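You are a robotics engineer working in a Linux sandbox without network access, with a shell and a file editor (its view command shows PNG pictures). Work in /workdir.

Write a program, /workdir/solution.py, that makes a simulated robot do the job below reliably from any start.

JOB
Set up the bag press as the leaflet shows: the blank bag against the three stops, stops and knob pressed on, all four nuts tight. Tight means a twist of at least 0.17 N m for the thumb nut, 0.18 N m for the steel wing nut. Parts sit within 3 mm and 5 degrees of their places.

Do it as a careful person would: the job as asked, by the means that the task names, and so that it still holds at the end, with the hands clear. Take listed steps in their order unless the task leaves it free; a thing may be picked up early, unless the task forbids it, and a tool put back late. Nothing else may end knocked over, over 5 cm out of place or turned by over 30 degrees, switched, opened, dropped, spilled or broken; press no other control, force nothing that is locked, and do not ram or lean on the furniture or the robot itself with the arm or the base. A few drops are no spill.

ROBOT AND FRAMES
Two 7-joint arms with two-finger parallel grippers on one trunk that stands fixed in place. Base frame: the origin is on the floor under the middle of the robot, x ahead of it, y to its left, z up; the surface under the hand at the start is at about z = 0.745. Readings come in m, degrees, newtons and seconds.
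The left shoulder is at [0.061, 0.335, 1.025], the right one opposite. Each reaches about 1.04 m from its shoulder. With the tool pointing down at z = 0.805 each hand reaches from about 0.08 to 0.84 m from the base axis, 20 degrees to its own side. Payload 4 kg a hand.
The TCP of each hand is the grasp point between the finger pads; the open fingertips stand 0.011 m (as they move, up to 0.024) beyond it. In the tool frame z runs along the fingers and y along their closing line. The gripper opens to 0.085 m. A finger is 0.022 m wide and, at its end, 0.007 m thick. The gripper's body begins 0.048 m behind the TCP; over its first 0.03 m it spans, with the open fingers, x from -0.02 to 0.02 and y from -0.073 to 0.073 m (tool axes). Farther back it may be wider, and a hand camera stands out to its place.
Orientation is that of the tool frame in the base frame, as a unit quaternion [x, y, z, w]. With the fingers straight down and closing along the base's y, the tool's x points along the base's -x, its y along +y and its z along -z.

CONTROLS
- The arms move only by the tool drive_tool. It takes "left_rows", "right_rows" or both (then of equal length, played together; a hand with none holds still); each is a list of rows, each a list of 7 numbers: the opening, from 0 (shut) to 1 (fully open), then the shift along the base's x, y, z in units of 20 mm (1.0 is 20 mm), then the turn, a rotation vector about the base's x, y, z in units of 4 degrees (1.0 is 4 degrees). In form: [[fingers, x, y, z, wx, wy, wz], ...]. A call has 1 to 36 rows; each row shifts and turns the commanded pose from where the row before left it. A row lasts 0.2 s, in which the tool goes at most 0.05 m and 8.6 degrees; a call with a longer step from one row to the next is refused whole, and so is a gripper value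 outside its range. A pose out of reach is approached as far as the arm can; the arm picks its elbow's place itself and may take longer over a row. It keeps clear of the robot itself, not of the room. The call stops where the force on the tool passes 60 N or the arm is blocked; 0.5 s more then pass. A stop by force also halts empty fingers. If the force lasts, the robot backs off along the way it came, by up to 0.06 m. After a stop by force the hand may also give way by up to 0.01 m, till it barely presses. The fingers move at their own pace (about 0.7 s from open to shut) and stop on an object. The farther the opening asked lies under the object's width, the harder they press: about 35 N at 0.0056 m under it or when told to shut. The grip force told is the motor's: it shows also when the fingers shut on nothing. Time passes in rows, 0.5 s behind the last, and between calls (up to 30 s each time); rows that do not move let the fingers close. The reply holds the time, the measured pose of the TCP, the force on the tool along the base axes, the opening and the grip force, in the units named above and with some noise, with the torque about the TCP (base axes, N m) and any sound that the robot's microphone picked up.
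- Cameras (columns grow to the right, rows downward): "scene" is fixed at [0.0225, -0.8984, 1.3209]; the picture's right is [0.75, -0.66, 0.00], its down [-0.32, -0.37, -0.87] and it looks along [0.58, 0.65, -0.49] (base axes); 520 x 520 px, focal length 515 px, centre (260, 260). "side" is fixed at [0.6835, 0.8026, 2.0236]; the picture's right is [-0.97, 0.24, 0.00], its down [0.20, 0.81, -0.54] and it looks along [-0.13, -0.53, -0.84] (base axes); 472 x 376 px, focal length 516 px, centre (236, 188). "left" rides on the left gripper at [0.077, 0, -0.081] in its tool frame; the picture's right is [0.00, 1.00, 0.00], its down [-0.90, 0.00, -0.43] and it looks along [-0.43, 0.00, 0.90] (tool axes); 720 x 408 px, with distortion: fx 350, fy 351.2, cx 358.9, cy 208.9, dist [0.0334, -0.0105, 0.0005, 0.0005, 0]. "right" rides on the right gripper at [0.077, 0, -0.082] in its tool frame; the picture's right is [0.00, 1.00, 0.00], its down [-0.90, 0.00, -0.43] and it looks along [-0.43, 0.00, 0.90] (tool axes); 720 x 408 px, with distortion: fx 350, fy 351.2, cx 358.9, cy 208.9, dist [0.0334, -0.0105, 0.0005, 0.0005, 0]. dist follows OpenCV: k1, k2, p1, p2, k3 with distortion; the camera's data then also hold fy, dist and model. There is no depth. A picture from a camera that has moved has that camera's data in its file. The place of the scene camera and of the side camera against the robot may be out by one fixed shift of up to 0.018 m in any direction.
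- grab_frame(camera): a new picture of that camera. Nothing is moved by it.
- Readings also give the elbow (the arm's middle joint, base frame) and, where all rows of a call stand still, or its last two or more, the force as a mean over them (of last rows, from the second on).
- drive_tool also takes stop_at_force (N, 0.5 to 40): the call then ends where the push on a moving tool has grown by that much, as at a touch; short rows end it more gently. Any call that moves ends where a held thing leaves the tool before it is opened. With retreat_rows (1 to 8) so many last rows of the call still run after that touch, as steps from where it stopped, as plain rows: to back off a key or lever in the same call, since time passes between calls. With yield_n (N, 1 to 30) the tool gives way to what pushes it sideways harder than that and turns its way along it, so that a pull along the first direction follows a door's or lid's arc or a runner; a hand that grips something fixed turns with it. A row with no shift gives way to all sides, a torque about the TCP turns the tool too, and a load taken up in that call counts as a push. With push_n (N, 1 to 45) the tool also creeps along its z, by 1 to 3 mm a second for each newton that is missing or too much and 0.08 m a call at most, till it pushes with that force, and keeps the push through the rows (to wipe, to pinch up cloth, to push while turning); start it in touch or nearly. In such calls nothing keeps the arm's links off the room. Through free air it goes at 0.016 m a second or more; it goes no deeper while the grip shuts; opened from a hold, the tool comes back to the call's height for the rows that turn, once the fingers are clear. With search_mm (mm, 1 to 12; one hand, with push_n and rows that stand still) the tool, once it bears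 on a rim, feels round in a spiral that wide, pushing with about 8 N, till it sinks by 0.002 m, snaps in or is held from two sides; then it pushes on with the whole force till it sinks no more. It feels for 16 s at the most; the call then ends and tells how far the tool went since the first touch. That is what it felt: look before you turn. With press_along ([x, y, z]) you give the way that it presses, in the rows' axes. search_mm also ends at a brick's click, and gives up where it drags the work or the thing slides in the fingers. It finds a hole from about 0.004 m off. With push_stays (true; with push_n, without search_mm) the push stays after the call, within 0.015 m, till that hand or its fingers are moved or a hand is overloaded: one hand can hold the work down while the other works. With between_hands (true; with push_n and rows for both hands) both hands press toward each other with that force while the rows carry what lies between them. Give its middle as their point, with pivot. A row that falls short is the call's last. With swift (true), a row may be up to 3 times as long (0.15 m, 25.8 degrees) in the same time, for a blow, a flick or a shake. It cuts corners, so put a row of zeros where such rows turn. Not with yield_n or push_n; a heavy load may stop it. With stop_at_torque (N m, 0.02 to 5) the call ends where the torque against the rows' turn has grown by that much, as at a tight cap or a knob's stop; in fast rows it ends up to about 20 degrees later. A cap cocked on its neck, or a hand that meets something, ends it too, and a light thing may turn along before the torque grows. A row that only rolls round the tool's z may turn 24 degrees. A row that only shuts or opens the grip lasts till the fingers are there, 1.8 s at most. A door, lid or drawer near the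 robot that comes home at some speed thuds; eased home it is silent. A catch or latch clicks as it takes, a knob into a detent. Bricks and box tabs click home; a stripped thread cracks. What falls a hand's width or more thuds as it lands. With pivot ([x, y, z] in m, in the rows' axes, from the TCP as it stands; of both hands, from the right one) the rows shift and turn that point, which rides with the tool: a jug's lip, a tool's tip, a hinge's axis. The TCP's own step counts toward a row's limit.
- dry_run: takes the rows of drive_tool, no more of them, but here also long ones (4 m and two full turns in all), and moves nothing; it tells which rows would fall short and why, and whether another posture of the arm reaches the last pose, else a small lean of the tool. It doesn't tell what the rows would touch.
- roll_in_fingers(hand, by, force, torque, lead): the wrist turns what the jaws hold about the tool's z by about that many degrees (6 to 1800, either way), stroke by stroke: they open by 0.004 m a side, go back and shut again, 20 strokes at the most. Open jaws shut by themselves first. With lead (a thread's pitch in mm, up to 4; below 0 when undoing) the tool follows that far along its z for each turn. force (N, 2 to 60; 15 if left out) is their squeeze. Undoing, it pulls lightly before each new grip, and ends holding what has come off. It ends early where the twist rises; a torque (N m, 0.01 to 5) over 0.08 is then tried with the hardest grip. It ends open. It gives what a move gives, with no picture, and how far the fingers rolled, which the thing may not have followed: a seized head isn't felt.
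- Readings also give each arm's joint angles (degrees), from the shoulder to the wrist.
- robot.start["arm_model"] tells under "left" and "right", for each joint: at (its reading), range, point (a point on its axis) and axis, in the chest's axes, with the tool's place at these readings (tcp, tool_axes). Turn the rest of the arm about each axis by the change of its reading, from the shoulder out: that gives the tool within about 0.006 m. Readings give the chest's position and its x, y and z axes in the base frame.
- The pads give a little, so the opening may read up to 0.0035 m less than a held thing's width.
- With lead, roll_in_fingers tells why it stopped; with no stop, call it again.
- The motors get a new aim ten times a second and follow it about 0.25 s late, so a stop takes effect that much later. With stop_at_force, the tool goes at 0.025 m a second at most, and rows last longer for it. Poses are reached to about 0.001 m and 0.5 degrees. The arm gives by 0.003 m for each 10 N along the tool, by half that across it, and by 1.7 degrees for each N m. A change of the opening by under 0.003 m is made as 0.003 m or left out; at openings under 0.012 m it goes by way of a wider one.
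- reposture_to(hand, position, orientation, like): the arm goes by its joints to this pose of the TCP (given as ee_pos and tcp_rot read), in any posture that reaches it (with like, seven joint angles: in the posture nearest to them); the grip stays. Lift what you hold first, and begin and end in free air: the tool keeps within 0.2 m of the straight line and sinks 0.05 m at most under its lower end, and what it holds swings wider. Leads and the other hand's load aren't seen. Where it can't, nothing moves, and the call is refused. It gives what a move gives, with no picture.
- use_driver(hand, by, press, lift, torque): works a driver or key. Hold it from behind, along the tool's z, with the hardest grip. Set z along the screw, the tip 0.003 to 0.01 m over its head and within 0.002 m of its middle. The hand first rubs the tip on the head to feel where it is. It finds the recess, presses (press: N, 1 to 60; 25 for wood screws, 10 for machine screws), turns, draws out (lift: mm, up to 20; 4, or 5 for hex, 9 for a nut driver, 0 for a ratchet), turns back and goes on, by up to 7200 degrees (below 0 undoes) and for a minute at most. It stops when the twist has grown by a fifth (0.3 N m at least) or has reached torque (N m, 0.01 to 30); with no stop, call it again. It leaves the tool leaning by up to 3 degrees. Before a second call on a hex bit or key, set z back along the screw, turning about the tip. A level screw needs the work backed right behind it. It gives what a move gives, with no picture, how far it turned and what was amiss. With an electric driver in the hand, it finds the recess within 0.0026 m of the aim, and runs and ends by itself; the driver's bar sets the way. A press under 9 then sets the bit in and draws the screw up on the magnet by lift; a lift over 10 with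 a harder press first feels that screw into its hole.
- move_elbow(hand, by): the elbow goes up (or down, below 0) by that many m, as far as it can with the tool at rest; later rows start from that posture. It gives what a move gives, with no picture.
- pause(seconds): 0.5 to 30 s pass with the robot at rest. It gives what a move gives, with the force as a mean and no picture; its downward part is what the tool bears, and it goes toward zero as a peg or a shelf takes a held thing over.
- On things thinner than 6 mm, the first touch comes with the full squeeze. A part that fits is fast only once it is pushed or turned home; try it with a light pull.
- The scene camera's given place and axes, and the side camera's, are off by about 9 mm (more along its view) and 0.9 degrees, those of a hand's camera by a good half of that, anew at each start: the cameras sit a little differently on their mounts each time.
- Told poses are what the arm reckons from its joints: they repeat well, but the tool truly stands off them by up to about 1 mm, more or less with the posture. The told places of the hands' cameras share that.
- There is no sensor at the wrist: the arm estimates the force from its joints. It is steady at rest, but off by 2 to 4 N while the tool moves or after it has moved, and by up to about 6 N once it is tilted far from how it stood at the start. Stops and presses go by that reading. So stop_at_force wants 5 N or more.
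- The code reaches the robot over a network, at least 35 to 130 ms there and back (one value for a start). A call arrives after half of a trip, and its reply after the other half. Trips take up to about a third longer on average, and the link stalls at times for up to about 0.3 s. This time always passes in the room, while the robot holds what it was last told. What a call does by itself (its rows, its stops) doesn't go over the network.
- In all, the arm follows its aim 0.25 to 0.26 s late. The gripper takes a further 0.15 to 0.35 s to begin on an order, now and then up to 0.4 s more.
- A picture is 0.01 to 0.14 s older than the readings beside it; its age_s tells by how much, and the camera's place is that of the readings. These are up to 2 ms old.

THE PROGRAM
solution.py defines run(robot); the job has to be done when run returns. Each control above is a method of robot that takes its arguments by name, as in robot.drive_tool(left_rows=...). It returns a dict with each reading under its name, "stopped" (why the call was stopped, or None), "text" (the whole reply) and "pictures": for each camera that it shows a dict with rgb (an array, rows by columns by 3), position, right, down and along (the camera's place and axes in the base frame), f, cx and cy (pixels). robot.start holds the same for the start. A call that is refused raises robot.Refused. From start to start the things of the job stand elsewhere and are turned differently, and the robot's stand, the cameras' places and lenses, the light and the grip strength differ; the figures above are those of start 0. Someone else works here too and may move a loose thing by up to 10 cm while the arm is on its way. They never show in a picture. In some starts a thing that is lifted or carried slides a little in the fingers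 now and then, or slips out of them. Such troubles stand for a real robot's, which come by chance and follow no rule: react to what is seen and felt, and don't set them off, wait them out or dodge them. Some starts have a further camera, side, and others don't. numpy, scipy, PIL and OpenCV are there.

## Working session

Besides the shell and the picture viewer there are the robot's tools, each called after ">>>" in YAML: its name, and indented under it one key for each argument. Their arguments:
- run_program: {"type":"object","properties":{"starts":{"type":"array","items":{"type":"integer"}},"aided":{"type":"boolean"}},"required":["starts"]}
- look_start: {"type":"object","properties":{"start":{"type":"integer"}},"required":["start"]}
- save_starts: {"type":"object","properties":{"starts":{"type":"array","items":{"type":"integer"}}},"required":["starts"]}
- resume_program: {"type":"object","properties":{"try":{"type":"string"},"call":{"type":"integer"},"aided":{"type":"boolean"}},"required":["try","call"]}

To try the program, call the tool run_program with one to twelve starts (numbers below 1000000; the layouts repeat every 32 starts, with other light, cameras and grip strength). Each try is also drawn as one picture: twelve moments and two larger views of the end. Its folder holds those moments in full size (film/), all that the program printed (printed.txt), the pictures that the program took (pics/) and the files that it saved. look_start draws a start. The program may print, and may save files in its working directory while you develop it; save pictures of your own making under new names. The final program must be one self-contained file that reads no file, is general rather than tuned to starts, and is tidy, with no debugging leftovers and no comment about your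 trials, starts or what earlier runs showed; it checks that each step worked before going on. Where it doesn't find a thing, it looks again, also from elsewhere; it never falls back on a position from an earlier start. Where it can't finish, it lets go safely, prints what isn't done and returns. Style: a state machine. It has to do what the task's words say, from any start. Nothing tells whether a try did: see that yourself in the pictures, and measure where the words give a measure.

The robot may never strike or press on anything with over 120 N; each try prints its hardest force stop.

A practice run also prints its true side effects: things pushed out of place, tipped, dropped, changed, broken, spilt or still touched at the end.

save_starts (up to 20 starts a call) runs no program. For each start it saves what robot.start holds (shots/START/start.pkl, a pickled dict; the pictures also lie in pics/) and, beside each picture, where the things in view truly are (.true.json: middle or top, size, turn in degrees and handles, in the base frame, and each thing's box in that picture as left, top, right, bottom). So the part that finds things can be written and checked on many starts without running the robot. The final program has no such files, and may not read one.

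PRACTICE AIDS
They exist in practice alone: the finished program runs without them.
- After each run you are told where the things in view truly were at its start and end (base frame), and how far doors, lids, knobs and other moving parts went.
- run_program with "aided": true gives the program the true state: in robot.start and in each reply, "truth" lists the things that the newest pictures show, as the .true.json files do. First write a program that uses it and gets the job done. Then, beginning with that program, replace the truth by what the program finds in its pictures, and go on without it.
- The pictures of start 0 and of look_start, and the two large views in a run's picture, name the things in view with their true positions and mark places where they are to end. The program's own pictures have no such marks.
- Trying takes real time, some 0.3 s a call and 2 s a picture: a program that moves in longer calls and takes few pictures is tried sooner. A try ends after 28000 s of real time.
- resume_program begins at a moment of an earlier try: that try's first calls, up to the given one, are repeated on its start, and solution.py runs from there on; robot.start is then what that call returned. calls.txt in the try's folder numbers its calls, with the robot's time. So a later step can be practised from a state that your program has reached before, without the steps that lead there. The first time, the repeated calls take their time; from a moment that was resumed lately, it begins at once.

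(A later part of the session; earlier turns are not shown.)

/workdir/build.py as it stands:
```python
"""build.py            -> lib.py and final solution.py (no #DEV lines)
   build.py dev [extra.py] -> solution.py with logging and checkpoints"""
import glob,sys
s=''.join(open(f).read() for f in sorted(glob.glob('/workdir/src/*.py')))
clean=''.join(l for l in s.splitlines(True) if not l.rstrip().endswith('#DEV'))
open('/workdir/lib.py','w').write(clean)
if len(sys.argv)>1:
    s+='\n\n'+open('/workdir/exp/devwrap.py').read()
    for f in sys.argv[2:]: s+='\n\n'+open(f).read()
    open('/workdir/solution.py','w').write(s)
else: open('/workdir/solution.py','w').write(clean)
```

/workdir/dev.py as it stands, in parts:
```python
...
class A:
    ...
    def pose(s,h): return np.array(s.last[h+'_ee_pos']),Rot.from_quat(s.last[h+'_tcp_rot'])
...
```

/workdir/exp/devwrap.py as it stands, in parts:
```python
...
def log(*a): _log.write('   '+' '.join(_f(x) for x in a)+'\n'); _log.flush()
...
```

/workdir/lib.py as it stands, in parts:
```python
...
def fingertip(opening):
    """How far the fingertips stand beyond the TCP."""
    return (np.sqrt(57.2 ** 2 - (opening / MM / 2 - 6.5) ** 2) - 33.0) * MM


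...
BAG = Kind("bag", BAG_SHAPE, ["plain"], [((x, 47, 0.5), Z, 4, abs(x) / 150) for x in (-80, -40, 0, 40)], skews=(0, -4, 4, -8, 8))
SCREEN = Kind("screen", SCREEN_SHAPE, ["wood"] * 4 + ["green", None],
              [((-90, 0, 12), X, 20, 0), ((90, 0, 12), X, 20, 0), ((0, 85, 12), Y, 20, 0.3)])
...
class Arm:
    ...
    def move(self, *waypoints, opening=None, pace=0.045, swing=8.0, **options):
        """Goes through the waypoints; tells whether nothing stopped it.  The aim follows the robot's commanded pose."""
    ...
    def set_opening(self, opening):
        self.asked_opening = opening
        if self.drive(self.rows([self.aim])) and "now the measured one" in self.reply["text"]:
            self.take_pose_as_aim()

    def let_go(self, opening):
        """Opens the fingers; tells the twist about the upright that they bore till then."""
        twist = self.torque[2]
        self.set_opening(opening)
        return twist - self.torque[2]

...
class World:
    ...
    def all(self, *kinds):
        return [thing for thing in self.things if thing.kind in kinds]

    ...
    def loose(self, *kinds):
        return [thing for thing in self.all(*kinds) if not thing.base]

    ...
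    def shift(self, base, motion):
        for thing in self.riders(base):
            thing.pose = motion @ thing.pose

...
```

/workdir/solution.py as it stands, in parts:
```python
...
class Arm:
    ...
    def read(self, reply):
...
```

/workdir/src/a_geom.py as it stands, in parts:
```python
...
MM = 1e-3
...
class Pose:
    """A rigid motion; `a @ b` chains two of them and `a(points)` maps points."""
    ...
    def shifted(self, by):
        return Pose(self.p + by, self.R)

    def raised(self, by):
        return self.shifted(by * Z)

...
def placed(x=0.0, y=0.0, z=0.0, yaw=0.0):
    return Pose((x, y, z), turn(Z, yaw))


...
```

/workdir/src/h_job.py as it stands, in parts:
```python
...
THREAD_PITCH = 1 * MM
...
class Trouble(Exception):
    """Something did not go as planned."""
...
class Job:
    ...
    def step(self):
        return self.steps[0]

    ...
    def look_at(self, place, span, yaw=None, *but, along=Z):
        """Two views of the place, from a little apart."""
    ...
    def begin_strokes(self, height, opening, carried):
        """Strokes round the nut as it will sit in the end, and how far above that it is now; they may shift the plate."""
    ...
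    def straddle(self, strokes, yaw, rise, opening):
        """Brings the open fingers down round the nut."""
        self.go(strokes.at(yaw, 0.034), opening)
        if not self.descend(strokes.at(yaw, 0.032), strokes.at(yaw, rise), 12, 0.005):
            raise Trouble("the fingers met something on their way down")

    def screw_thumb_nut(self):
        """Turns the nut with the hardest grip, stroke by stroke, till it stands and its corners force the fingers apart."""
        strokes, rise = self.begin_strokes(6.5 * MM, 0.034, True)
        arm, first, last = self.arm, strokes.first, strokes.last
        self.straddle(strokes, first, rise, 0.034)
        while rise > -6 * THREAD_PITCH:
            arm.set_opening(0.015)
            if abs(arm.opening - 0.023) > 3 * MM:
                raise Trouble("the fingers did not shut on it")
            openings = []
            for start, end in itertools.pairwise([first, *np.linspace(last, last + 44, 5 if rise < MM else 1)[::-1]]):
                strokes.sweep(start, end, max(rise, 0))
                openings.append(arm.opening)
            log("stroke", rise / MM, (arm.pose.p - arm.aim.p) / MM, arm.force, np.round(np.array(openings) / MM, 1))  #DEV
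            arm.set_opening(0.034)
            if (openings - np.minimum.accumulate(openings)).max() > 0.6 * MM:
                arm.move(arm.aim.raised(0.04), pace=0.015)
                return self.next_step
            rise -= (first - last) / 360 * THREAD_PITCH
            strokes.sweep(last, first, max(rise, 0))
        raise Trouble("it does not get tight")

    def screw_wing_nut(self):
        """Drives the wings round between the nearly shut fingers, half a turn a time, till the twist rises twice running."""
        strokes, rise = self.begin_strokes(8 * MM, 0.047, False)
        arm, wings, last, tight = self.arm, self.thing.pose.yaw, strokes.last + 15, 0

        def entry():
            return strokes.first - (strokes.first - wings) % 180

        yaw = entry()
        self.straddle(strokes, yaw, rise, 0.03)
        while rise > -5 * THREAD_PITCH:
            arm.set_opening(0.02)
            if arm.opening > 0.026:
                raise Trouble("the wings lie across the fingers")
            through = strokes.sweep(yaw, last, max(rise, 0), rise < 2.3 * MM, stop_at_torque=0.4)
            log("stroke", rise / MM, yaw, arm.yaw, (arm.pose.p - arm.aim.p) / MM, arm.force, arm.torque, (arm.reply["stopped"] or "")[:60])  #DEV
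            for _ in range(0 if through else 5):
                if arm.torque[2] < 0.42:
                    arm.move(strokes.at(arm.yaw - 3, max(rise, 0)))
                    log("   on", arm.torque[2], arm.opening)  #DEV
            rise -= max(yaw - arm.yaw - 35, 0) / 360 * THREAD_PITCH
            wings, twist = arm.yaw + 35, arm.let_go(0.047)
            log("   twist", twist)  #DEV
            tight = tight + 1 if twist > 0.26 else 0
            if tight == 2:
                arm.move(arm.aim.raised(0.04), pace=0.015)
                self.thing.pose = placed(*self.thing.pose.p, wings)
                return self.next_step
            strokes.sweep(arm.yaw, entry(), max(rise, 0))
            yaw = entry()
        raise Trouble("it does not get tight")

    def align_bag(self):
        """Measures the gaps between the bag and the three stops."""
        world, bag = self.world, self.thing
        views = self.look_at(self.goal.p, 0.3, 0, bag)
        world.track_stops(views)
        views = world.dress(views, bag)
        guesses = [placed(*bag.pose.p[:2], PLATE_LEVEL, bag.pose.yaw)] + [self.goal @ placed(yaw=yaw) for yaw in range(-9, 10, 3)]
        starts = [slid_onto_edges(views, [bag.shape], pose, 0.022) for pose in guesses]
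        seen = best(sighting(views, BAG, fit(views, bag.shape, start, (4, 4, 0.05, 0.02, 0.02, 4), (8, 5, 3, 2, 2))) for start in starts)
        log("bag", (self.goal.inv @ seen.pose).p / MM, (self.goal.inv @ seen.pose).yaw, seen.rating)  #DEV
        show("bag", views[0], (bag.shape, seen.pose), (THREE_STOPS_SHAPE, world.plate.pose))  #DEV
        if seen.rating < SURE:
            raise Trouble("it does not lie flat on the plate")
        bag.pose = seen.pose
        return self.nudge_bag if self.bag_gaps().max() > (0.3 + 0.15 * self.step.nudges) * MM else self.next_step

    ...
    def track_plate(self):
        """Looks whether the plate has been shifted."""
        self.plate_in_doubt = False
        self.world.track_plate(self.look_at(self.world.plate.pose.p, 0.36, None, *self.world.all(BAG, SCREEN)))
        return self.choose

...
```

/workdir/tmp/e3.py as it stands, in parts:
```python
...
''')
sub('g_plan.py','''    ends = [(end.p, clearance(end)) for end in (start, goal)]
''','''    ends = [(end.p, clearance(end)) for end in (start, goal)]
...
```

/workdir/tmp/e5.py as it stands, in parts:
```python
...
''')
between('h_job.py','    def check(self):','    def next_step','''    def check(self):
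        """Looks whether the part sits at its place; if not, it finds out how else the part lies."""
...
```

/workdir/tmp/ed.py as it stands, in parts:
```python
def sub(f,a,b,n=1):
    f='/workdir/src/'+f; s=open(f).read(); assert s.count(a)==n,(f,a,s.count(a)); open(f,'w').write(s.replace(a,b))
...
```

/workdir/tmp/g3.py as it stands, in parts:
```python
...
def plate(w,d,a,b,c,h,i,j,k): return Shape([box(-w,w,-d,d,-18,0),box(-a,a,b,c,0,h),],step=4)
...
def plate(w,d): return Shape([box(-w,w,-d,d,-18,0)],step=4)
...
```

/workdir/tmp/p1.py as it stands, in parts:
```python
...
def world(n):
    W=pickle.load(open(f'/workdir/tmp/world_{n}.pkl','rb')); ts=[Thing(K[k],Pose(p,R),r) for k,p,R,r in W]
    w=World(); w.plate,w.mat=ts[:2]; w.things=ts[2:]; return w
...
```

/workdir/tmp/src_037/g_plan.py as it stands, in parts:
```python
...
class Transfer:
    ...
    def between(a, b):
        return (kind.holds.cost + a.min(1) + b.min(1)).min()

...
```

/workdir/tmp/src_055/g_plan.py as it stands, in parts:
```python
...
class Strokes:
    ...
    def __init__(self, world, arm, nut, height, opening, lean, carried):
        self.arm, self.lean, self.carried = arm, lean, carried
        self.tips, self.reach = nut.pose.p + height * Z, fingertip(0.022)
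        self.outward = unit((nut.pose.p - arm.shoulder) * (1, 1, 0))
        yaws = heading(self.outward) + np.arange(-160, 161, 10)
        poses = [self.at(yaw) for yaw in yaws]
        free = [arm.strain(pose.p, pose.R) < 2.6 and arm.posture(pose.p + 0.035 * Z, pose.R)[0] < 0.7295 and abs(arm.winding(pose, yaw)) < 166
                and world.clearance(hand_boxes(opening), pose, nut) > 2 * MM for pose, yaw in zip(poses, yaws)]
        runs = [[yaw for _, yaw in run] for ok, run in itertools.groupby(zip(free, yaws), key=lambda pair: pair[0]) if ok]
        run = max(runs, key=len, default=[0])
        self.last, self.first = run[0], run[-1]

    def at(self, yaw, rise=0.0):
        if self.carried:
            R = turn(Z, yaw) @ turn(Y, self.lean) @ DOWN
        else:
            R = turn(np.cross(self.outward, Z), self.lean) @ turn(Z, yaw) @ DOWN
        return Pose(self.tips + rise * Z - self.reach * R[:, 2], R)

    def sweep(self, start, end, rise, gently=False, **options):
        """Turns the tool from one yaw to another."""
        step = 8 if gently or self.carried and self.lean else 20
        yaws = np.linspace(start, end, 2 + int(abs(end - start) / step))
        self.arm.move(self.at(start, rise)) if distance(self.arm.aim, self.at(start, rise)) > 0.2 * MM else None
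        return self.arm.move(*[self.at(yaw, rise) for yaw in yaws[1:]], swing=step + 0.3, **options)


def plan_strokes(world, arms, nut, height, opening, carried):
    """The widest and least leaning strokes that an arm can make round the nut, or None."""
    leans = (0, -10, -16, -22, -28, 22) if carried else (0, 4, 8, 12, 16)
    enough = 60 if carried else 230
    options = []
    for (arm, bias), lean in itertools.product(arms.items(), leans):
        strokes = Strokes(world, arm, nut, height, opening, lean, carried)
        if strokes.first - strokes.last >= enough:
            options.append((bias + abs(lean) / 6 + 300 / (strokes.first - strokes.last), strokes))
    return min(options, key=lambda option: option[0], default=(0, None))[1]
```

```bash
cd /workdir && grep -n -A48 "screw_thumb_nut thumb nut #385" runs/055_start336/log.txt | cut -c1-190; grep -n -A22 "screw_thumb_nut thumb nut #335" runs/053_start320/log.txt | cut -c1-160
```

```text
316:screw_thumb_nut thumb nut #385 t755 v63 left
317-   strokes left -16 54.3 -25.7 4.5
318-   stroke 4.5 [-0.548 0.219 -0.133] [-0.5 -0.7 1.2] [22.4]
319-   stroke 4.3 [-0.448 0.319 0.189] [0.6 -1 0.5] [23.1]
320-   stroke 4.1 [-0.548 0.419 0.111] [0.9 -0.3 0.8] [24.0]
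321-   stroke 3.9 [-0.548 0.319 0.133] [0.8 -0.3 0.5] [24.0]
322-   MISS [-0.848 -7.3 -0.844] [-0.43 0.054 -0.292] [3.0 -7.8 0.1] 
323-   stroke 3.7 [-0.848 -7.3 -0.844] [3.0 -7.8 0.1] [22.4]
324-   MISS [1.552 -7.9 0.878] [-0.727 -0.593 -0.09] [5.8 -10.3 -0.3] 
325-   stroke 3.4 [1.552 -7.9 0.878] [5.8 -10.3 -0.3] [24.0]
326-   MISS [0.852 -7.4 -0.2] [-0.723 -0.577 -0.065] [8.1 -7.7 1.3] 
327-   stroke 3.2 [0.852 -7.4 -0.2] [8.1 -7.7 1.3] [21.9]
328-   MISS [-0.548 -6.4 -0.278] [-0.249 -0.104 -0.147] [3.3 -8.3 -0.1] 
329-   stroke 3.0 [-0.548 -6.4 -0.278] [3.3 -8.3 -0.1] [22.4]
330-   MISS [-0.248 -6.5 0.045] [-0.436 -0.41 -0.151] [0.3 -5.6 2.1] 
331-   stroke 2.8 [-0.248 -6.5 0.045] [0.3 -5.6 2.1] [22.4]
332-   MISS [-0.548 -6.3 0.467] [-0.469 -0.186 -0.421] [2.6 -6.7 -0.5] 
333-   stroke 2.5 [-0.548 -6.3 0.467] [2.6 -6.7 -0.5] [22.4]
334-   MISS [-0.748 -6.3 0.189] [-0.265 -0.1 -0.036] [2.1 -6.6 -0.7] 
335-   stroke 2.3 [-0.748 -6.3 0.189] [2.1 -6.6 -0.7] [22.4]
336-   MISS [0.352 -6.7 -0.189] [-0.408 -0.433 -0.398] [4.0 -7.2 0.7] 
337-   stroke 2.1 [0.352 -6.7 -0.189] [4.0 -7.2 0.7] [23.1]
338-   MISS [0.352 -6.7 0.433] [-0.453 -0.19 -0.531] [4.4 -8.9 0.6] 
339-   stroke 1.874 [0.352 -6.7 0.433] [4.4 -8.9 0.6] [24.0]
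340-   MISS [0.152 -6.5 0.256] [-0.41 -0.3 -0.155] [3.7 -7.4 -0.3] 
341-   stroke 1.652 [0.152 -6.5 0.256] [3.7 -7.4 -0.3] [23.6]
342-   MISS [0.552 -6.6 -0.022] [-0.383 -0.322 -0.402] [2.3 -7.6 0.1] 
343-   stroke 1.43 [0.552 -6.6 -0.022] [2.3 -7.6 0.1] [21.9]
344-   MISS [-0.548 -5.7 -0.2] [-0.471 -0.053 -0.178] [1.6 -6.4 0.1] 
345-   stroke 1.208 [-0.548 -5.7 -0.2] [1.6 -6.4 0.1] [22.4]
346-   MISS [0.351 -3.6 0.622] [-0.202 -0.143 -0.057] [0.3 -7.2 -0.2] 
347-   MISS [0.192 -4.1 0.422] [-0.522 -0.325 -0.1] [1.7 -8.4 1.4] 
348-   MISS [-0.011 -5.1 0.422] [-0.368 -0.18 -0.219] [0.4 -6.8 1.1] 
349-   MISS [-0.148 -5.9 0.422] [-0.385 -0.189 -0.159] [1 -6.7 -0.2] 
350-   stroke 0.986 [-0.148 -5.9 0.422] [1 -6.7 -0.2] [23.1 23.1 23.1 23.1 23.1]
351-   MISS [0.851 -3.1 0.745] [-0.21 -0.257 0.056] [5.0 -4.7 0.7] 
352-   MISS [0.792 -4.1 0.745] [-0.295 -0.332 -0.068] [4.8 -5.5 0.2] 
353-   MISS [0.389 -5.2 0.645] [-0.287 -0.191 0.022] [4.1 -6.6 0.1] 
354-   MISS [0.052 -6.2 0.545] [-0.275 -0.214 -0.143] [3.3 -7.9 0.1] 
355-   stroke 0.763 [0.052 -6.2 0.545] [3.3 -7.9 0.1] [24.0 24.0 24.0 24.0 24.0]
356-   MISS [0.292 -3.8 -0.133] [-0.162 -0.223 -0.166] [4.5 -6.3 0.8] 
357-   MISS [-0.011 -4.9 -0.133] [-0.189 -0.318 0.039] [4.4 -7.1 0.6] 
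358-   MISS [-0.348 -5.8 -0.233] [-0.331 -0.318 0.082] [2.9 -6.9 0.5] 
359-   stroke 0.541 [-0.348 -5.8 -0.233] [2.9 -6.9 0.5] [24.0 24.0 24.0 24.0 24.0]
360-   MISS [0.092 -4.0 0.089] [0.127 -0.345 0.223] [3.7 -5.6 1.4] 
361-   MISS [-0.111 -5.0 0.089] [-0.108 -0.328 0.28] [2.5 -6.0 1.1] 
362-   MISS [-0.648 -5.8 0.189] [-0.341 -0.432 -0.025] [1.9 -6.6 0.8] 
363-   stroke 0.319 [-0.648 -5.8 0.189] [1.9 -6.6 0.8] [22.4 22.4 22.4 22.4 22.4]
364-   MISS [-0.349 -3.1 0.611] [-0.315 -0.15 -0.072] [2.0 -4.1 0.9] 
265:screw_thumb_nut thumb nut #335 t624 v64 left
266-   strokes left 0 129.5 -10.5 4.6
267-   MISS [-3.7 -1.805 -0.323] [0.219 -0.61 0.482] [0.5 -0.5 2.3] 
268-   stroke 4.6 [0.024 0.495 0.216] [0.4 -0.1 1.8] [22.4]
269-   stroke 4.2 [0.024 0.295 -0.195] [2.2 -0.8 1.9] [21.9]
270-   stroke 3.8 [0.324 0.095 -0.906] [2.6 -0.6 2.7] [21.9]
271-   stroke 3.4 [0.124 0.295 -0.617] [2.8 -0.3 3.0] [21.9]
272-   stroke 3.0 [0.224 0.095 -0.228] [2.6 0.4 2.4] [21.9]
273-   stroke 2.6 [0.224 0.295 -0.739] [0.5 0.1 1.5] [21.9]
274-   stroke 2.2 [0.724 -0.005 -0.85] [2.2 -0.4 1.3] [21.9]
275-   stroke 1.838 [-0.176 0.195 -0.461] [3.0 0.5 2.9] [21.9]
276-   stroke 1.449 [0.024 0.195 -0.573] [3.5 -0.5 1.7] [21.9]
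277-   stroke 1.061 [-0.376 -0.105 -0.484] [2.2 0.5 2.1] [22.4]
278-   stroke 0.672 [-0.476 0.195 -0.595] [4.1 -0.6 2.3] [22.4 22.4 22.4 22.4 22.4]
279-   stroke 0.283 [-0.576 0.195 -0.606] [3.0 1.1 2.4] [22.4 22.4 22.4 22.4 22.4]
280-   stroke -0.106 [-0.576 0.095 -0.423] [2.4 -0.6 2.5] [22.4 22.4 22.4 22.4 22.4]
281-   stroke -0.495 [-0.376 0.195 -0.823] [3.7 0 1.6] [22.4 22.4 22.4 22.4 22.4]
282-   stroke -0.884 [-0.676 -0.205 -0.723] [1.4 1.7 1.4] [22.4 22.4 22.4 22.4 22.4]
283-   stroke -1.273 [-0.976 -0.305 -1.123] [-0.4 2.6 3.3] [22.4 22.4 22.4 21.9 22.4]
284-   stroke -1.662 [-1.676 -0.105 -0.323] [0.5 -0.7 0.9] [22.8 22.4 23.6 24.0 23.1]
285-check thumb nut #445 t801 v64 left
286-   in place [-1.455 0.147 -0.962] [-0.068 0.369 1.277] 0.75 0.597
287-choose thumb nut #449 t804 v65 left
```

```bash
cd /workdir && rm -rf tmp/src_059 && cp -r src tmp/src_059 && cat > tmp/e1.py <<'EOF'
from ed import *
sub('g_plan.py','''        self.tips, self.reach = nut.pose.p + height * Z, fingertip(0.022)
''','''        depth = 0 if carried else 6 * MM
        self.pivot, self.reach = nut.pose.p + (height + depth) * Z, fingertip(0.022) - depth
''')
sub('g_plan.py','''        return Pose(self.tips + rise * Z - self.reach * R[:, 2], R)
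''','''        return Pose(self.pivot + rise * Z - self.reach * R[:, 2], R)

    @property
    def stray(self):
        """How far the tool has been pushed off the nut's axis."""
        return np.linalg.norm((self.arm.pose.p - self.at(self.arm.yaw).p)[:2])
''')
sub('g_plan.py','else (0, 4, 8, 12, 16)','else (0, 2, 4, 6, 8, 10, 12, 16)')
sub('g_plan.py','''            options.append((bias + abs(lean) / 6 + 300 / (strokes.first - strokes.last), strokes))''',
'''            options.append((bias + abs(lean) / (6 if carried else 3) + 300 / (strokes.first - strokes.last), strokes))''')
sub('h_job.py','''            arm.set_opening(0.034)
            if (openings - np.minimum.accumulate(openings)).max() > 0.6 * MM:
''','''            if strokes.stray > 5 * MM:
                raise Trouble("it stands off the fingers' axis")
            arm.set_opening(0.034)
            if (openings - np.minimum.accumulate(openings)).max() > 0.6 * MM:
''')
between('h_job.py','    def screw_wing_nut(self):','    def align_bag(self):','''    def screw_wing_nut(self):
        """Drives the wings round between the nearly shut fingers, half a turn a time, till the twist rises twice running."""
        strokes, rise = self.begin_strokes(9 * MM, 0.047, False)
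        arm, wings, last, tight = self.arm, self.thing.pose.yaw, strokes.last + 15, 0

        def entry():
            return strokes.first - (strokes.first - wings) % 180

        yaw = entry()
        self.straddle(strokes, yaw, rise, 0.03)
        while rise > -5 * THREAD_PITCH:
            nearly_home = rise < 2.3 * MM
            gap, slack = (0.017, 31) if nearly_home else (0.02, 35)
            arm.set_opening(gap)
            if arm.opening > 0.026:
                raise Trouble("the wings lie across the fingers")
            through = strokes.sweep(yaw, last, max(rise, 0), nearly_home, stop_at_torque=0.4)
            log("stroke", rise / MM, yaw, arm.yaw, strokes.stray / MM, arm.opening / MM, arm.force, arm.torque, (arm.reply["stopped"] or "")[:60])  #DEV
            for _ in range(0 if through else 5):
                if arm.torque[2] < 0.42 and strokes.stray < 4 * MM:
                    arm.move(strokes.at(arm.yaw - 3, max(rise, 0)))
                    log("   on", arm.torque[2], arm.opening / MM, strokes.stray / MM)  #DEV
            rise -= max(yaw - arm.yaw - slack, 0) / 360 * THREAD_PITCH
            wings, stray, twist = arm.yaw + slack, strokes.stray, arm.let_go(0.047)
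            log("   twist", twist)  #DEV
            self.thing.pose = placed(*self.thing.pose.p, wings)
            if twist > 0.26 and tight:
                arm.move(arm.aim.raised(0.04), pace=0.015)
                return self.next_step
            if stray > 5 * MM or tight:
                raise Trouble("the fingers slid off its wings")
            tight = twist > 0.26
            strokes.sweep(arm.yaw, entry(), max(rise, 0))
            yaw = entry()
        raise Trouble("it does not get tight")

''')
sub('h_job.py','''        arm, wings, last, tight = self.arm, self.thing.pose.yaw, strokes.last + 15, 0
''','''        arm, wings, last, tight = self.arm, self.thing.pose.yaw, strokes.last + 15, False
''')
sub('h_job.py','''        """Looks whether the plate has been shifted."""
        self.plate_in_doubt = False
        self.world.track_plate(self.look_at(self.world.plate.pose.p, 0.36, None, *self.world.all(BAG, SCREEN)))
''','''        """Looks whether the plate has been shifted; a part that sits at the step's place has then gone along."""
        world, self.plate_in_doubt = self.world, False
        seated, before = list(filter(self.at_place, world.loose(self.step.kind))), world.plate.pose
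        world.track_plate(self.look_at(before.p, 0.36, None, *world.all(BAG, SCREEN)))
        for thing in seated:
            world.shift(thing, world.plate.pose @ before.inv)
''')
EOF
cd tmp && python3 e1.py && cd .. && grep -n "\.tips" src/*.py; grep -n "def placed" -A6 src/a_geom.py; grep -n "class Thing" -A32 src/*.py | cut -c1-170
```

```text
95:def placed(x=0.0, y=0.0, z=0.0, yaw=0.0):
96-    return Pose((x, y, z), turn(Z, yaw))
97-
98-
99-# ---------------------------------------------------------------- shapes
100-
101-def box(x0, x1, y0, y1, z0, z1):
src/b_things.py:96:class Thing:
src/b_things.py-97-    def __init__(self, kind, pose, rating=0.0):
src/b_things.py-98-        self.kind, self.shape, self.pose, self.rating = kind, kind.shape, pose, rating
src/b_things.py-99-        self.base = self.in_hand = None
src/b_things.py-100-        self.evidence, self.troubles = 0.0, 0
src/b_things.py-101-
src/b_things.py-102-    @property
src/b_things.py-103-    def place(self):
src/b_things.py-104-        return self.pose(self.shape.centre)
src/b_things.py-105-
src/b_things.py-106-    @property
src/b_things.py-107-    def telling_line(self):
src/b_things.py-108-        """The line of sight that shows how it lies: the two ends of a stop differ only by a hole, and the bag is thin."""
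src/b_things.py-109-        return self.pose.R[:, 2] if self.kind in (STOP, BAG) else Z
src/b_things.py-110-
src/b_things.py-111-
src/b_things.py-112-PLATE = Kind("plate", PLATE_SHAPE, ["green", "wood"])
src/b_things.py-113-PINS = Kind("plate's pins", PINS_SHAPE, [None])
src/b_things.py-114-MAT = Kind("mat", MAT_SHAPE, ["plain"])
src/b_things.py-115-LEAFLET = Kind("leaflet", LEAFLET_SHAPE, ["plain"])
src/b_things.py-116-EASEL = Kind("leaflet's easel", EASEL_SHAPE, [None])
src/b_things.py-117-HOLDER = Kind("holder", HOLDER_SHAPE, ["wood"])
src/b_things.py-118-BAG_STAND = Kind("bag's stand", BAG_STAND_SHAPE, ["wood"])
src/b_things.py-119-STOP = Kind("stop", STOP_SHAPE, ["yellow"], [((0, 0, 10), X, 18, 0)], ROUND, 3)
src/b_things.py-120-REST = Kind("rest", REST_SHAPE, ["white"], [((0, 0, 13), X, 32, 0), ((0, 0, 13), Y, 16, 0.2), ((0, 0, 11), Z, 22, 0.5)], count=2)
src/b_things.py-121-BLOCK = Kind("hinge block", BLOCK_SHAPE, ["blue"],
src/b_things.py-122-             [((0, 6, 12), X, 24, 0), ((0, -2.5, 12), Y, 56, 0.6), ((0, 7, 10.5), Z, 21, 0.5)], count=2)
src/b_things.py-123-BAR = Kind("hinge bar", BAR_SHAPE, ["plain"], [((0, 8, 14), Y, 16, 0), ((0, 8, 11), Z, 22, 0.5)], skews=(0, -6, 6, -12, 12, -16, 16))
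src/b_things.py-124-KEEPER = Kind("keeper", KEEPER_SHAPE, ["black"],
src/b_things.py-125-              [((0, 7, 4.5), X, 24, 0), ((0, -12, 4.5), X, 24, 0.5), ((0, -3, 4.5), Y, 56, 0.6), ((0, -3, 4.5), Z, 9, 0.5)],
src/b_things.py-126-              [Pose(), Pose((0, 0, 9 * MM), turn(Y, 180))], 2)
src/b_things.py-127-THUMB_NUT = Kind("thumb nut", THUMB_NUT_SHAPE, ["yellow"], [((0, 0, 10.6), X, 23.4, 0)], ROUND, 2)
src/b_things.py-128-BAG = Kind("bag", BAG_SHAPE, ["plain"], [((x, 47, 0.5), Z, 4, abs(x) / 150) for x in (-80, -40, 0, 40)], skews=(0, -4, 4, -8, 8))
```

```bash
cd /workdir && echo '{"real":4800,"troubles":14}' > tmp/conf.json && python3 build.py dev && python3 -c "import ast;ast.parse(open('solution.py').read())" && ./py -c "import lib"
```

```text
(no output)
```

>>> run_program:
  starts: [376,377,378,395,398,399,407]

```text
start 376: the program ran to its end; ended at 1650 s after 835 calls; force stops 0; side effects: none; picture: runs/060_start376/film.png
truly, at the start (base frame, m): screen rest middle [0.529, -0.35, 0.765], turned -90.0 degrees; screen rest middle [0.466, -0.61, 0.762], turned -86.0 degrees; hinge block middle [0.601, -0.324, 0.764], turned -163.0 degrees; hinge block middle [0.755, -0.492, 0.764], turned 177.0 degrees; hinge bar middle [0.638, 0.182, 0.776], turned -90.0 degrees; hinge keeper middle [0.598, -0.422, 0.758], turned 67.0 degrees; hinge keeper middle [0.592, -0.51, 0.758], turned -135.0 degrees; flat paper bag middle [0.704, 0.19, 0.815], turned -90.0 degrees; small printing screen middle [0.462, 0.266, 0.768], turned -105.0 degrees; clamp jaw middle [0.529, -0.482, 0.759], turned -90.0 degrees; clamp jaw middle [0.529, -0.544, 0.759], turned -90.0 degrees; small squeegee middle [0.697, -0.44, 0.789], turned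 -90.0 degrees; register stop middle [0.42, -0.374, 0.763], turned 124.0 degrees; register stop middle [0.4, -0.428, 0.763], turned -28.0 degrees; register stop middle [0.401, -0.519, 0.763], turned 52.0 degrees; thumb nut middle [0.482, -0.362, 0.762], turned 152.0 degrees
truly, at the end (base frame, m): screen rest middle [0.45, -0.046, 0.783], turned -90.0 degrees; screen rest middle [0.45, -0.212, 0.783], turned -90.0 degrees; hinge block middle [0.665, -0.011, 0.782], turned -92.0 degrees; hinge block middle [0.665, -0.248, 0.782], turned -90.0 degrees; hinge bar middle [0.638, -0.128, 0.794], turned -90.0 degrees; hinge keeper middle [0.665, -0.011, 0.797], turned -92.0 degrees; hinge keeper middle [0.665, -0.248, 0.797], turned -90.0 degrees; flat paper bag middle [0.544, -0.149, 0.773], turned -90.0 degrees; small printing screen middle [0.545, -0.128, 0.789], turned -90.0 degrees; clamp jaw middle [0.643, -0.073, 0.795], turned -90.0 degrees; clamp jaw middle [0.643, -0.184, 0.795], turned -90.0 degrees; small squeegee middle [0.408, -0.131, 0.807], turned 90.0 degrees; register stop middle [0.547, 0.006, 0.781], turned 41.0 degrees; register stop middle [0.478, -0.007, 0.781], turned 68.0 degrees; register stop middle [0.478, -0.251, 0.781], turned 161.0 degrees; thumb nut middle [0.668, -0.011, 0.81], turned -83.0 degrees
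The bag press is set up.
left 0 t 1650 real 2444 calls 835

start 377: the program ran to its end; ended at 2039 s after 1002 calls; force stops 0; side effects: none; picture: runs/060_start377/film.png
truly, at the start (base frame, m): screen rest middle [0.684, -0.465, 0.761], turned 87.0 degrees; screen rest middle [0.825, -0.34, 0.765], turned -33.0 degrees; hinge block middle [0.622, -0.256, 0.764], turned -120.0 degrees; hinge block middle [0.742, -0.4, 0.764], turned -4.0 degrees; hinge bar middle [0.686, 0.385, 0.776], turned -98.0 degrees; hinge keeper middle [0.66, -0.319, 0.758], turned -90.0 degrees; hinge keeper middle [0.679, -0.38, 0.758], turned 100.0 degrees; flat paper bag middle [0.754, 0.34, 0.815], turned -90.0 degrees; small printing screen middle [0.521, 0.342, 0.768], turned -7.0 degrees; clamp jaw middle [0.579, -0.332, 0.759], turned -90.0 degrees; clamp jaw middle [0.579, -0.394, 0.759], turned -90.0 degrees; small squeegee middle [0.822, -0.281, 0.787], turned 172.0 degrees; register stop middle [0.415, -0.204, 0.763], turned 5.0 degrees; register stop middle [0.426, -0.286, 0.763], turned 27.0 degrees; register stop middle [0.416, -0.331, 0.763], turned 46.0 degrees; thumb nut middle [0.549, -0.249, 0.762], turned 56.0 degrees
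truly, at the end (base frame, m): screen rest middle [0.501, 0.104, 0.783], turned -90.0 degrees; screen rest middle [0.501, -0.062, 0.783], turned -90.0 degrees; hinge block middle [0.716, 0.139, 0.782], turned -91.0 degrees; hinge block middle [0.715, -0.097, 0.782], turned -90.0 degrees; hinge bar middle [0.69, 0.022, 0.794], turned -91.0 degrees; hinge keeper middle [0.716, -0.098, 0.797], turned -90.0 degrees; hinge keeper middle [0.716, 0.139, 0.797], turned -92.0 degrees; flat paper bag middle [0.595, 0.002, 0.773], turned -90.0 degrees; small printing screen middle [0.597, 0.023, 0.789], turned -91.0 degrees; clamp jaw middle [0.693, -0.032, 0.795], turned -90.0 degrees; clamp jaw middle [0.695, 0.077, 0.795], turned -90.0 degrees; small squeegee middle [0.459, 0.021, 0.807], turned -90.0 degrees; register stop middle [0.598, 0.156, 0.781], turned 153.0 degrees; register stop middle [0.529, 0.143, 0.781], turned 110.0 degrees; register stop middle [0.528, -0.101, 0.781], turned -37.0 degrees; thumb nut middle [0.719, 0.138, 0.811], turned -139.0 degrees
rest: it is not where it was seen
keeper: it slipped out of the fingers
jaw: it slipped out of the fingers
The bag press is set up.
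left 0 t 2039 real 2943 calls 1002

start 378: the program ran to its end; ended at 1694 s after 882 calls; force stops 0; side effects: none; picture: runs/060_start378/film.png
truly, at the start (base frame, m): screen rest middle [0.562, -0.231, 0.765], turned -175.0 degrees; screen rest middle [0.594, -0.3, 0.765], turned -128.0 degrees; hinge block middle [0.757, -0.288, 0.764], turned 50.0 degrees; hinge block middle [0.638, -0.242, 0.764], turned 68.0 degrees; hinge bar middle [0.638, 0.332, 0.776], turned -90.0 degrees; hinge keeper middle [0.644, -0.185, 0.758], turned 68.0 degrees; hinge keeper middle [0.6, -0.424, 0.758], turned -158.0 degrees; flat paper bag middle [0.704, 0.34, 0.815], turned -90.0 degrees; small printing screen middle [0.49, 0.374, 0.768], turned -75.0 degrees; clamp jaw middle [0.529, -0.332, 0.759], turned -90.0 degrees; clamp jaw middle [0.529, -0.394, 0.759], turned -90.0 degrees; small squeegee middle [0.707, -0.384, 0.787], turned -2.0 degrees; register stop middle [0.375, -0.181, 0.763], turned 27.0 degrees; register stop middle [0.41, -0.257, 0.763], turned -90.0 degrees; register stop middle [0.437, -0.345, 0.763], turned -176.0 degrees; thumb nut middle [0.467, -0.195, 0.762], turned -90.0 degrees
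truly, at the end (base frame, m): screen rest middle [0.45, 0.104, 0.783], turned -90.0 degrees; screen rest middle [0.45, -0.062, 0.783], turned -90.0 degrees; hinge block middle [0.665, -0.098, 0.782], turned -90.0 degrees; hinge block middle [0.665, 0.139, 0.782], turned -90.0 degrees; hinge bar middle [0.639, 0.021, 0.794], turned -90.0 degrees; hinge keeper middle [0.665, 0.139, 0.797], turned -91.0 degrees; hinge keeper middle [0.664, -0.098, 0.797], turned -90.0 degrees; flat paper bag middle [0.544, 0.001, 0.773], turned -90.0 degrees; small printing screen middle [0.546, 0.023, 0.789], turned -90.0 degrees; clamp jaw middle [0.643, 0.076, 0.795], turned -91.0 degrees; clamp jaw middle [0.643, -0.033, 0.795], turned -90.0 degrees; small squeegee middle [0.407, 0.021, 0.807], turned 90.0 degrees; register stop middle [0.477, -0.102, 0.781], turned 124.0 degrees; register stop middle [0.547, 0.155, 0.781], turned 82.0 degrees; register stop middle [0.478, 0.142, 0.781], turned -131.0 degrees; thumb nut middle [0.668, 0.138, 0.811], turned 23.0 degrees
stop: the arm found no way
The bag press is set up.
left 0 t 1694 real 2532 calls 882

start 395: the program ran to its end; ended at 2471 s after 1147 calls; force stops 0; side effects: none; picture: runs/060_start395/film.png
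truly, at the start (base frame, m): screen rest middle [0.867, -0.384, 0.765], turned -110.0 degrees; screen rest middle [0.515, -0.566, 0.761], turned 151.0 degrees; hinge block middle [0.742, -0.282, 0.764], turned 47.0 degrees; hinge block middle [0.664, -0.27, 0.764], turned -167.0 degrees; hinge bar middle [0.738, 0.232, 0.776], turned -90.0 degrees; hinge keeper middle [0.745, -0.536, 0.758], turned 33.0 degrees; hinge keeper middle [0.698, -0.427, 0.758], turned 39.0 degrees; flat paper bag middle [0.804, 0.24, 0.815], turned -90.0 degrees; small printing screen middle [0.562, 0.303, 0.768], turned -105.0 degrees; clamp jaw middle [0.629, -0.432, 0.759], turned -90.0 degrees; clamp jaw middle [0.629, -0.494, 0.759], turned -90.0 degrees; small squeegee middle [0.797, -0.39, 0.789], turned -90.0 degrees; register stop middle [0.5, -0.29, 0.763], turned -157.0 degrees; register stop middle [0.467, -0.345, 0.763], turned -167.0 degrees; register stop middle [0.51, -0.384, 0.763], turned 114.0 degrees; thumb nut middle [0.597, -0.274, 0.762], turned 8.0 degrees
truly, at the end (base frame, m): screen rest middle [0.552, -0.162, 0.783], turned -90.0 degrees; screen rest middle [0.552, 0.004, 0.783], turned -90.0 degrees; hinge block middle [0.766, -0.198, 0.782], turned -88.0 degrees; hinge block middle [0.767, 0.038, 0.782], turned -89.0 degrees; hinge bar middle [0.74, -0.081, 0.794], turned -90.0 degrees; hinge keeper middle [0.766, -0.198, 0.797], turned -88.0 degrees; hinge keeper middle [0.766, 0.038, 0.797], turned -90.0 degrees; flat paper bag middle [0.646, -0.099, 0.773], turned -90.0 degrees; small printing screen middle [0.647, -0.081, 0.789], turned -91.0 degrees; clamp jaw middle [0.744, -0.026, 0.795], turned -90.0 degrees; clamp jaw middle [0.744, -0.136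, 0.795], turned -92.0 degrees; small squeegee middle [0.51, -0.08, 0.807], turned -90.0 degrees; register stop middle [0.648, 0.056, 0.781], turned -65.0 degrees; register stop middle [0.579, 0.043, 0.781], turned 117.0 degrees; register stop middle [0.579, -0.201, 0.781], turned -153.0 degrees; thumb nut middle [0.769, 0.039, 0.81], turned -97.0 degrees
rest: no hand can take the rest
rest: it has been moved
rest: the fingers met something on their way down
thumb nut: the fingers met something on their way down
wing nut: the fingers slid off its wings
squeegee: the arm found no way
The bag press is set up.
left 0 t 2471 real 3515 calls 1147

start 398: the program ran to its end; ended at 2919 s after 1253 calls; force stops 0; side effects: none; picture: runs/060_start398/film.png
truly, at the start (base frame, m): screen rest middle [0.694, -0.135, 0.765], turned -109.0 degrees; screen rest middle [0.8, -0.347, 0.765], turned -81.0 degrees; hinge block middle [0.756, -0.133, 0.764], turned -12.0 degrees; hinge block middle [0.757, -0.409, 0.762], turned -57.0 degrees; hinge bar middle [0.738, 0.382, 0.776], turned -90.0 degrees; hinge keeper middle [0.603, -0.202, 0.758], turned 16.0 degrees; hinge keeper middle [0.887, -0.268, 0.758], turned 26.0 degrees; flat paper bag middle [0.804, 0.39, 0.815], turned -90.0 degrees; small printing screen middle [0.571, 0.399, 0.768], turned 1.0 degrees; clamp jaw middle [0.629, -0.282, 0.759], turned -90.0 degrees; clamp jaw middle [0.629, -0.344, 0.759], turned -90.0 degrees; small squeegee middle [0.797, -0.24, 0.789], turned -90.0 degrees; register stop middle [0.51, -0.145, 0.763], turned -90.0 degrees; register stop middle [0.473, -0.179, 0.763], turned 8.0 degrees; register stop middle [0.519, -0.285, 0.763], turned -128.0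 degrees; thumb nut middle [0.599, -0.12, 0.762], turned 30.0 degrees
truly, at the end (base frame, m): screen rest middle [0.549, -0.012, 0.783], turned -91.0 degrees; screen rest middle [0.55, 0.154, 0.783], turned -91.0 degrees; hinge block middle [0.765, 0.188, 0.782], turned -92.0 degrees; hinge block middle [0.763, -0.049, 0.782], turned -88.0 degrees; hinge bar middle [0.738, 0.07, 0.794], turned -91.0 degrees; hinge keeper middle [0.764, 0.187, 0.797], turned -90.0 degrees; hinge keeper middle [0.763, -0.049, 0.797], turned -89.0 degrees; flat paper bag middle [0.642, 0.051, 0.773], turned -90.0 degrees; small printing screen middle [0.644, 0.072, 0.789], turned -90.0 degrees; clamp jaw middle [0.742, 0.124, 0.795], turned -90.0 degrees; clamp jaw middle [0.741, 0.014, 0.795], turned -90.0 degrees; small squeegee middle [0.507, 0.069, 0.807], turned -90.0 degrees; register stop middle [0.577, 0.192, 0.781], turned 28.0 degrees; register stop middle [0.647, 0.205, 0.781], turned 148.0 degrees; register stop middle [0.576, -0.052, 0.781], turned 150.0 degrees; thumb nut middle [0.768, 0.187, 0.81], turned 73.0 degrees
hinge bar: it does not sit at its place
The bag press is set up.
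left 0 t 2919 real 4316 calls 1253

start 399: the program ran to its end; ended at 2280 s after 1086 calls; force stops 0; side effects: none; picture: runs/060_start399/film.png
truly, at the start (base frame, m): screen rest middle [0.651, -0.207, 0.765], turned -95.0 degrees; screen rest middle [0.693, -0.428, 0.765], turned -154.0 degrees; hinge block middle [0.696, -0.279, 0.764], turned -106.0 degrees; hinge block middle [0.763, -0.456, 0.764], turned 171.0 degrees; hinge bar middle [0.88, 0.335, 0.776], turned 96.0 degrees; hinge keeper middle [0.762, -0.231, 0.758], turned -155.0 degrees; hinge keeper middle [0.524, -0.505, 0.757], turned -63.0 degrees; flat paper bag middle [0.804, 0.29, 0.815], turned -90.0 degrees; small printing screen middle [0.595, 0.282, 0.768], turned -90.0 degrees; clamp jaw middle [0.629, -0.382, 0.759], turned -90.0 degrees; clamp jaw middle [0.629, -0.444, 0.759], turned -90.0 degrees; small squeegee middle [0.833, -0.444, 0.787], turned -72.0 degrees; register stop middle [0.514, -0.227, 0.763], turned -163.0 degrees; register stop middle [0.485, -0.279, 0.763], turned 82.0 degrees; register stop middle [0.536, -0.354, 0.763], turned -179.0 degrees; thumb nut middle [0.578, -0.225, 0.762], turned -69.0 degrees
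truly, at the end (base frame, m): screen rest middle [0.551, 0.054, 0.783], turned -90.0 degrees; screen rest middle [0.551, -0.112, 0.783], turned -90.0 degrees; hinge block middle [0.765, 0.089, 0.782], turned -90.0 degrees; hinge block middle [0.765, -0.148, 0.782], turned -89.0 degrees; hinge bar middle [0.739, -0.03, 0.794], turned -90.0 degrees; hinge keeper middle [0.766, 0.088, 0.797], turned -90.0 degrees; hinge keeper middle [0.766, -0.148, 0.797], turned -90.0 degrees; flat paper bag middle [0.645, -0.049, 0.773], turned -90.0 degrees; small printing screen middle [0.646, -0.028, 0.789], turned -90.0 degrees; clamp jaw middle [0.743, 0.025, 0.795], turned -90.0 degrees; clamp jaw middle [0.743, -0.084, 0.795], turned -90.0 degrees; small squeegee middle [0.509, -0.031, 0.807], turned 90.0 degrees; register stop middle [0.647, 0.106, 0.781], turned 171.0 degrees; register stop middle [0.578, 0.093, 0.781], turned -6.0 degrees; register stop middle [0.578, -0.151, 0.781], turned -136.0 degrees; thumb nut middle [0.768, 0.089, 0.81], turned -27.0 degrees
rest: it has been moved
The bag press is set up.
left 0 t 2280 real 3266 calls 1086

start 407: the program ran to its end; ended at 2232 s after 1044 calls; force stops 0; side effects: none; picture: runs/060_start407/film.png
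truly, at the start (base frame, m): screen rest middle [0.829, -0.552, 0.765], turned 175.0 degrees; screen rest middle [0.774, -0.332, 0.765], turned -148.0 degrees; hinge block middle [0.638, -0.388, 0.764], turned 53.0 degrees; hinge block middle [0.899, -0.428, 0.764], turned 127.0 degrees; hinge bar middle [0.738, 0.182, 0.776], turned -90.0 degrees; hinge keeper middle [0.758, -0.442, 0.758], turned -176.0 degrees; hinge keeper middle [0.744, -0.562, 0.758], turned 36.0 degrees; flat paper bag middle [0.804, 0.19, 0.815], turned -90.0 degrees; small printing screen middle [0.595, 0.182, 0.768], turned -90.0 degrees; clamp jaw middle [0.629, -0.482, 0.759], turned -90.0 degrees; clamp jaw middle [0.629, -0.544, 0.759], turned -90.0 degrees; small squeegee middle [0.881, -0.484, 0.787], turned 173.0 degrees; register stop middle [0.487, -0.364, 0.763], turned -70.0 degrees; register stop middle [0.47, -0.433, 0.763], turned -15.0 degrees; register stop middle [0.471, -0.513, 0.763], turned 7.0 degrees; thumb nut middle [0.567, -0.345, 0.762], turned -90.0 degrees
truly, at the end (base frame, m): screen rest middle [0.553, -0.209, 0.783], turned -89.0 degrees; screen rest middle [0.548, -0.043, 0.783], turned -88.0 degrees; hinge block middle [0.762, -0.002, 0.782], turned -88.0 degrees; hinge block middle [0.768, -0.239, 0.782], turned -89.0 degrees; hinge bar middle [0.738, -0.122, 0.794], turned -89.0 degrees; hinge keeper middle [0.762, -0.002, 0.797], turned -91.0 degrees; hinge keeper middle [0.768, -0.239, 0.797], turned -89.0 degrees; flat paper bag middle [0.644, -0.143, 0.773], turned -89.0 degrees; small printing screen middle [0.645, -0.124, 0.789], turned -89.0 degrees; clamp jaw middle [0.741, -0.067, 0.795], turned -90.0 degrees; clamp jaw middle [0.744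, -0.177, 0.795], turned -89.0 degrees; small squeegee middle [0.507, -0.129, 0.807], turned -89.0 degrees; register stop middle [0.644, 0.011, 0.781], turned 26.0 degrees; register stop middle [0.574, -0.004, 0.781], turned 85.0 degrees; register stop middle [0.581, -0.248, 0.781], turned 111.0 degrees; thumb nut middle [0.765, -0.003, 0.81], turned -5.0 degrees
hinge block: no hand can take the hinge block
keeper: it does not sit at its place
The bag press is set up.
left 0 t 2232 real 3314 calls 1044
```

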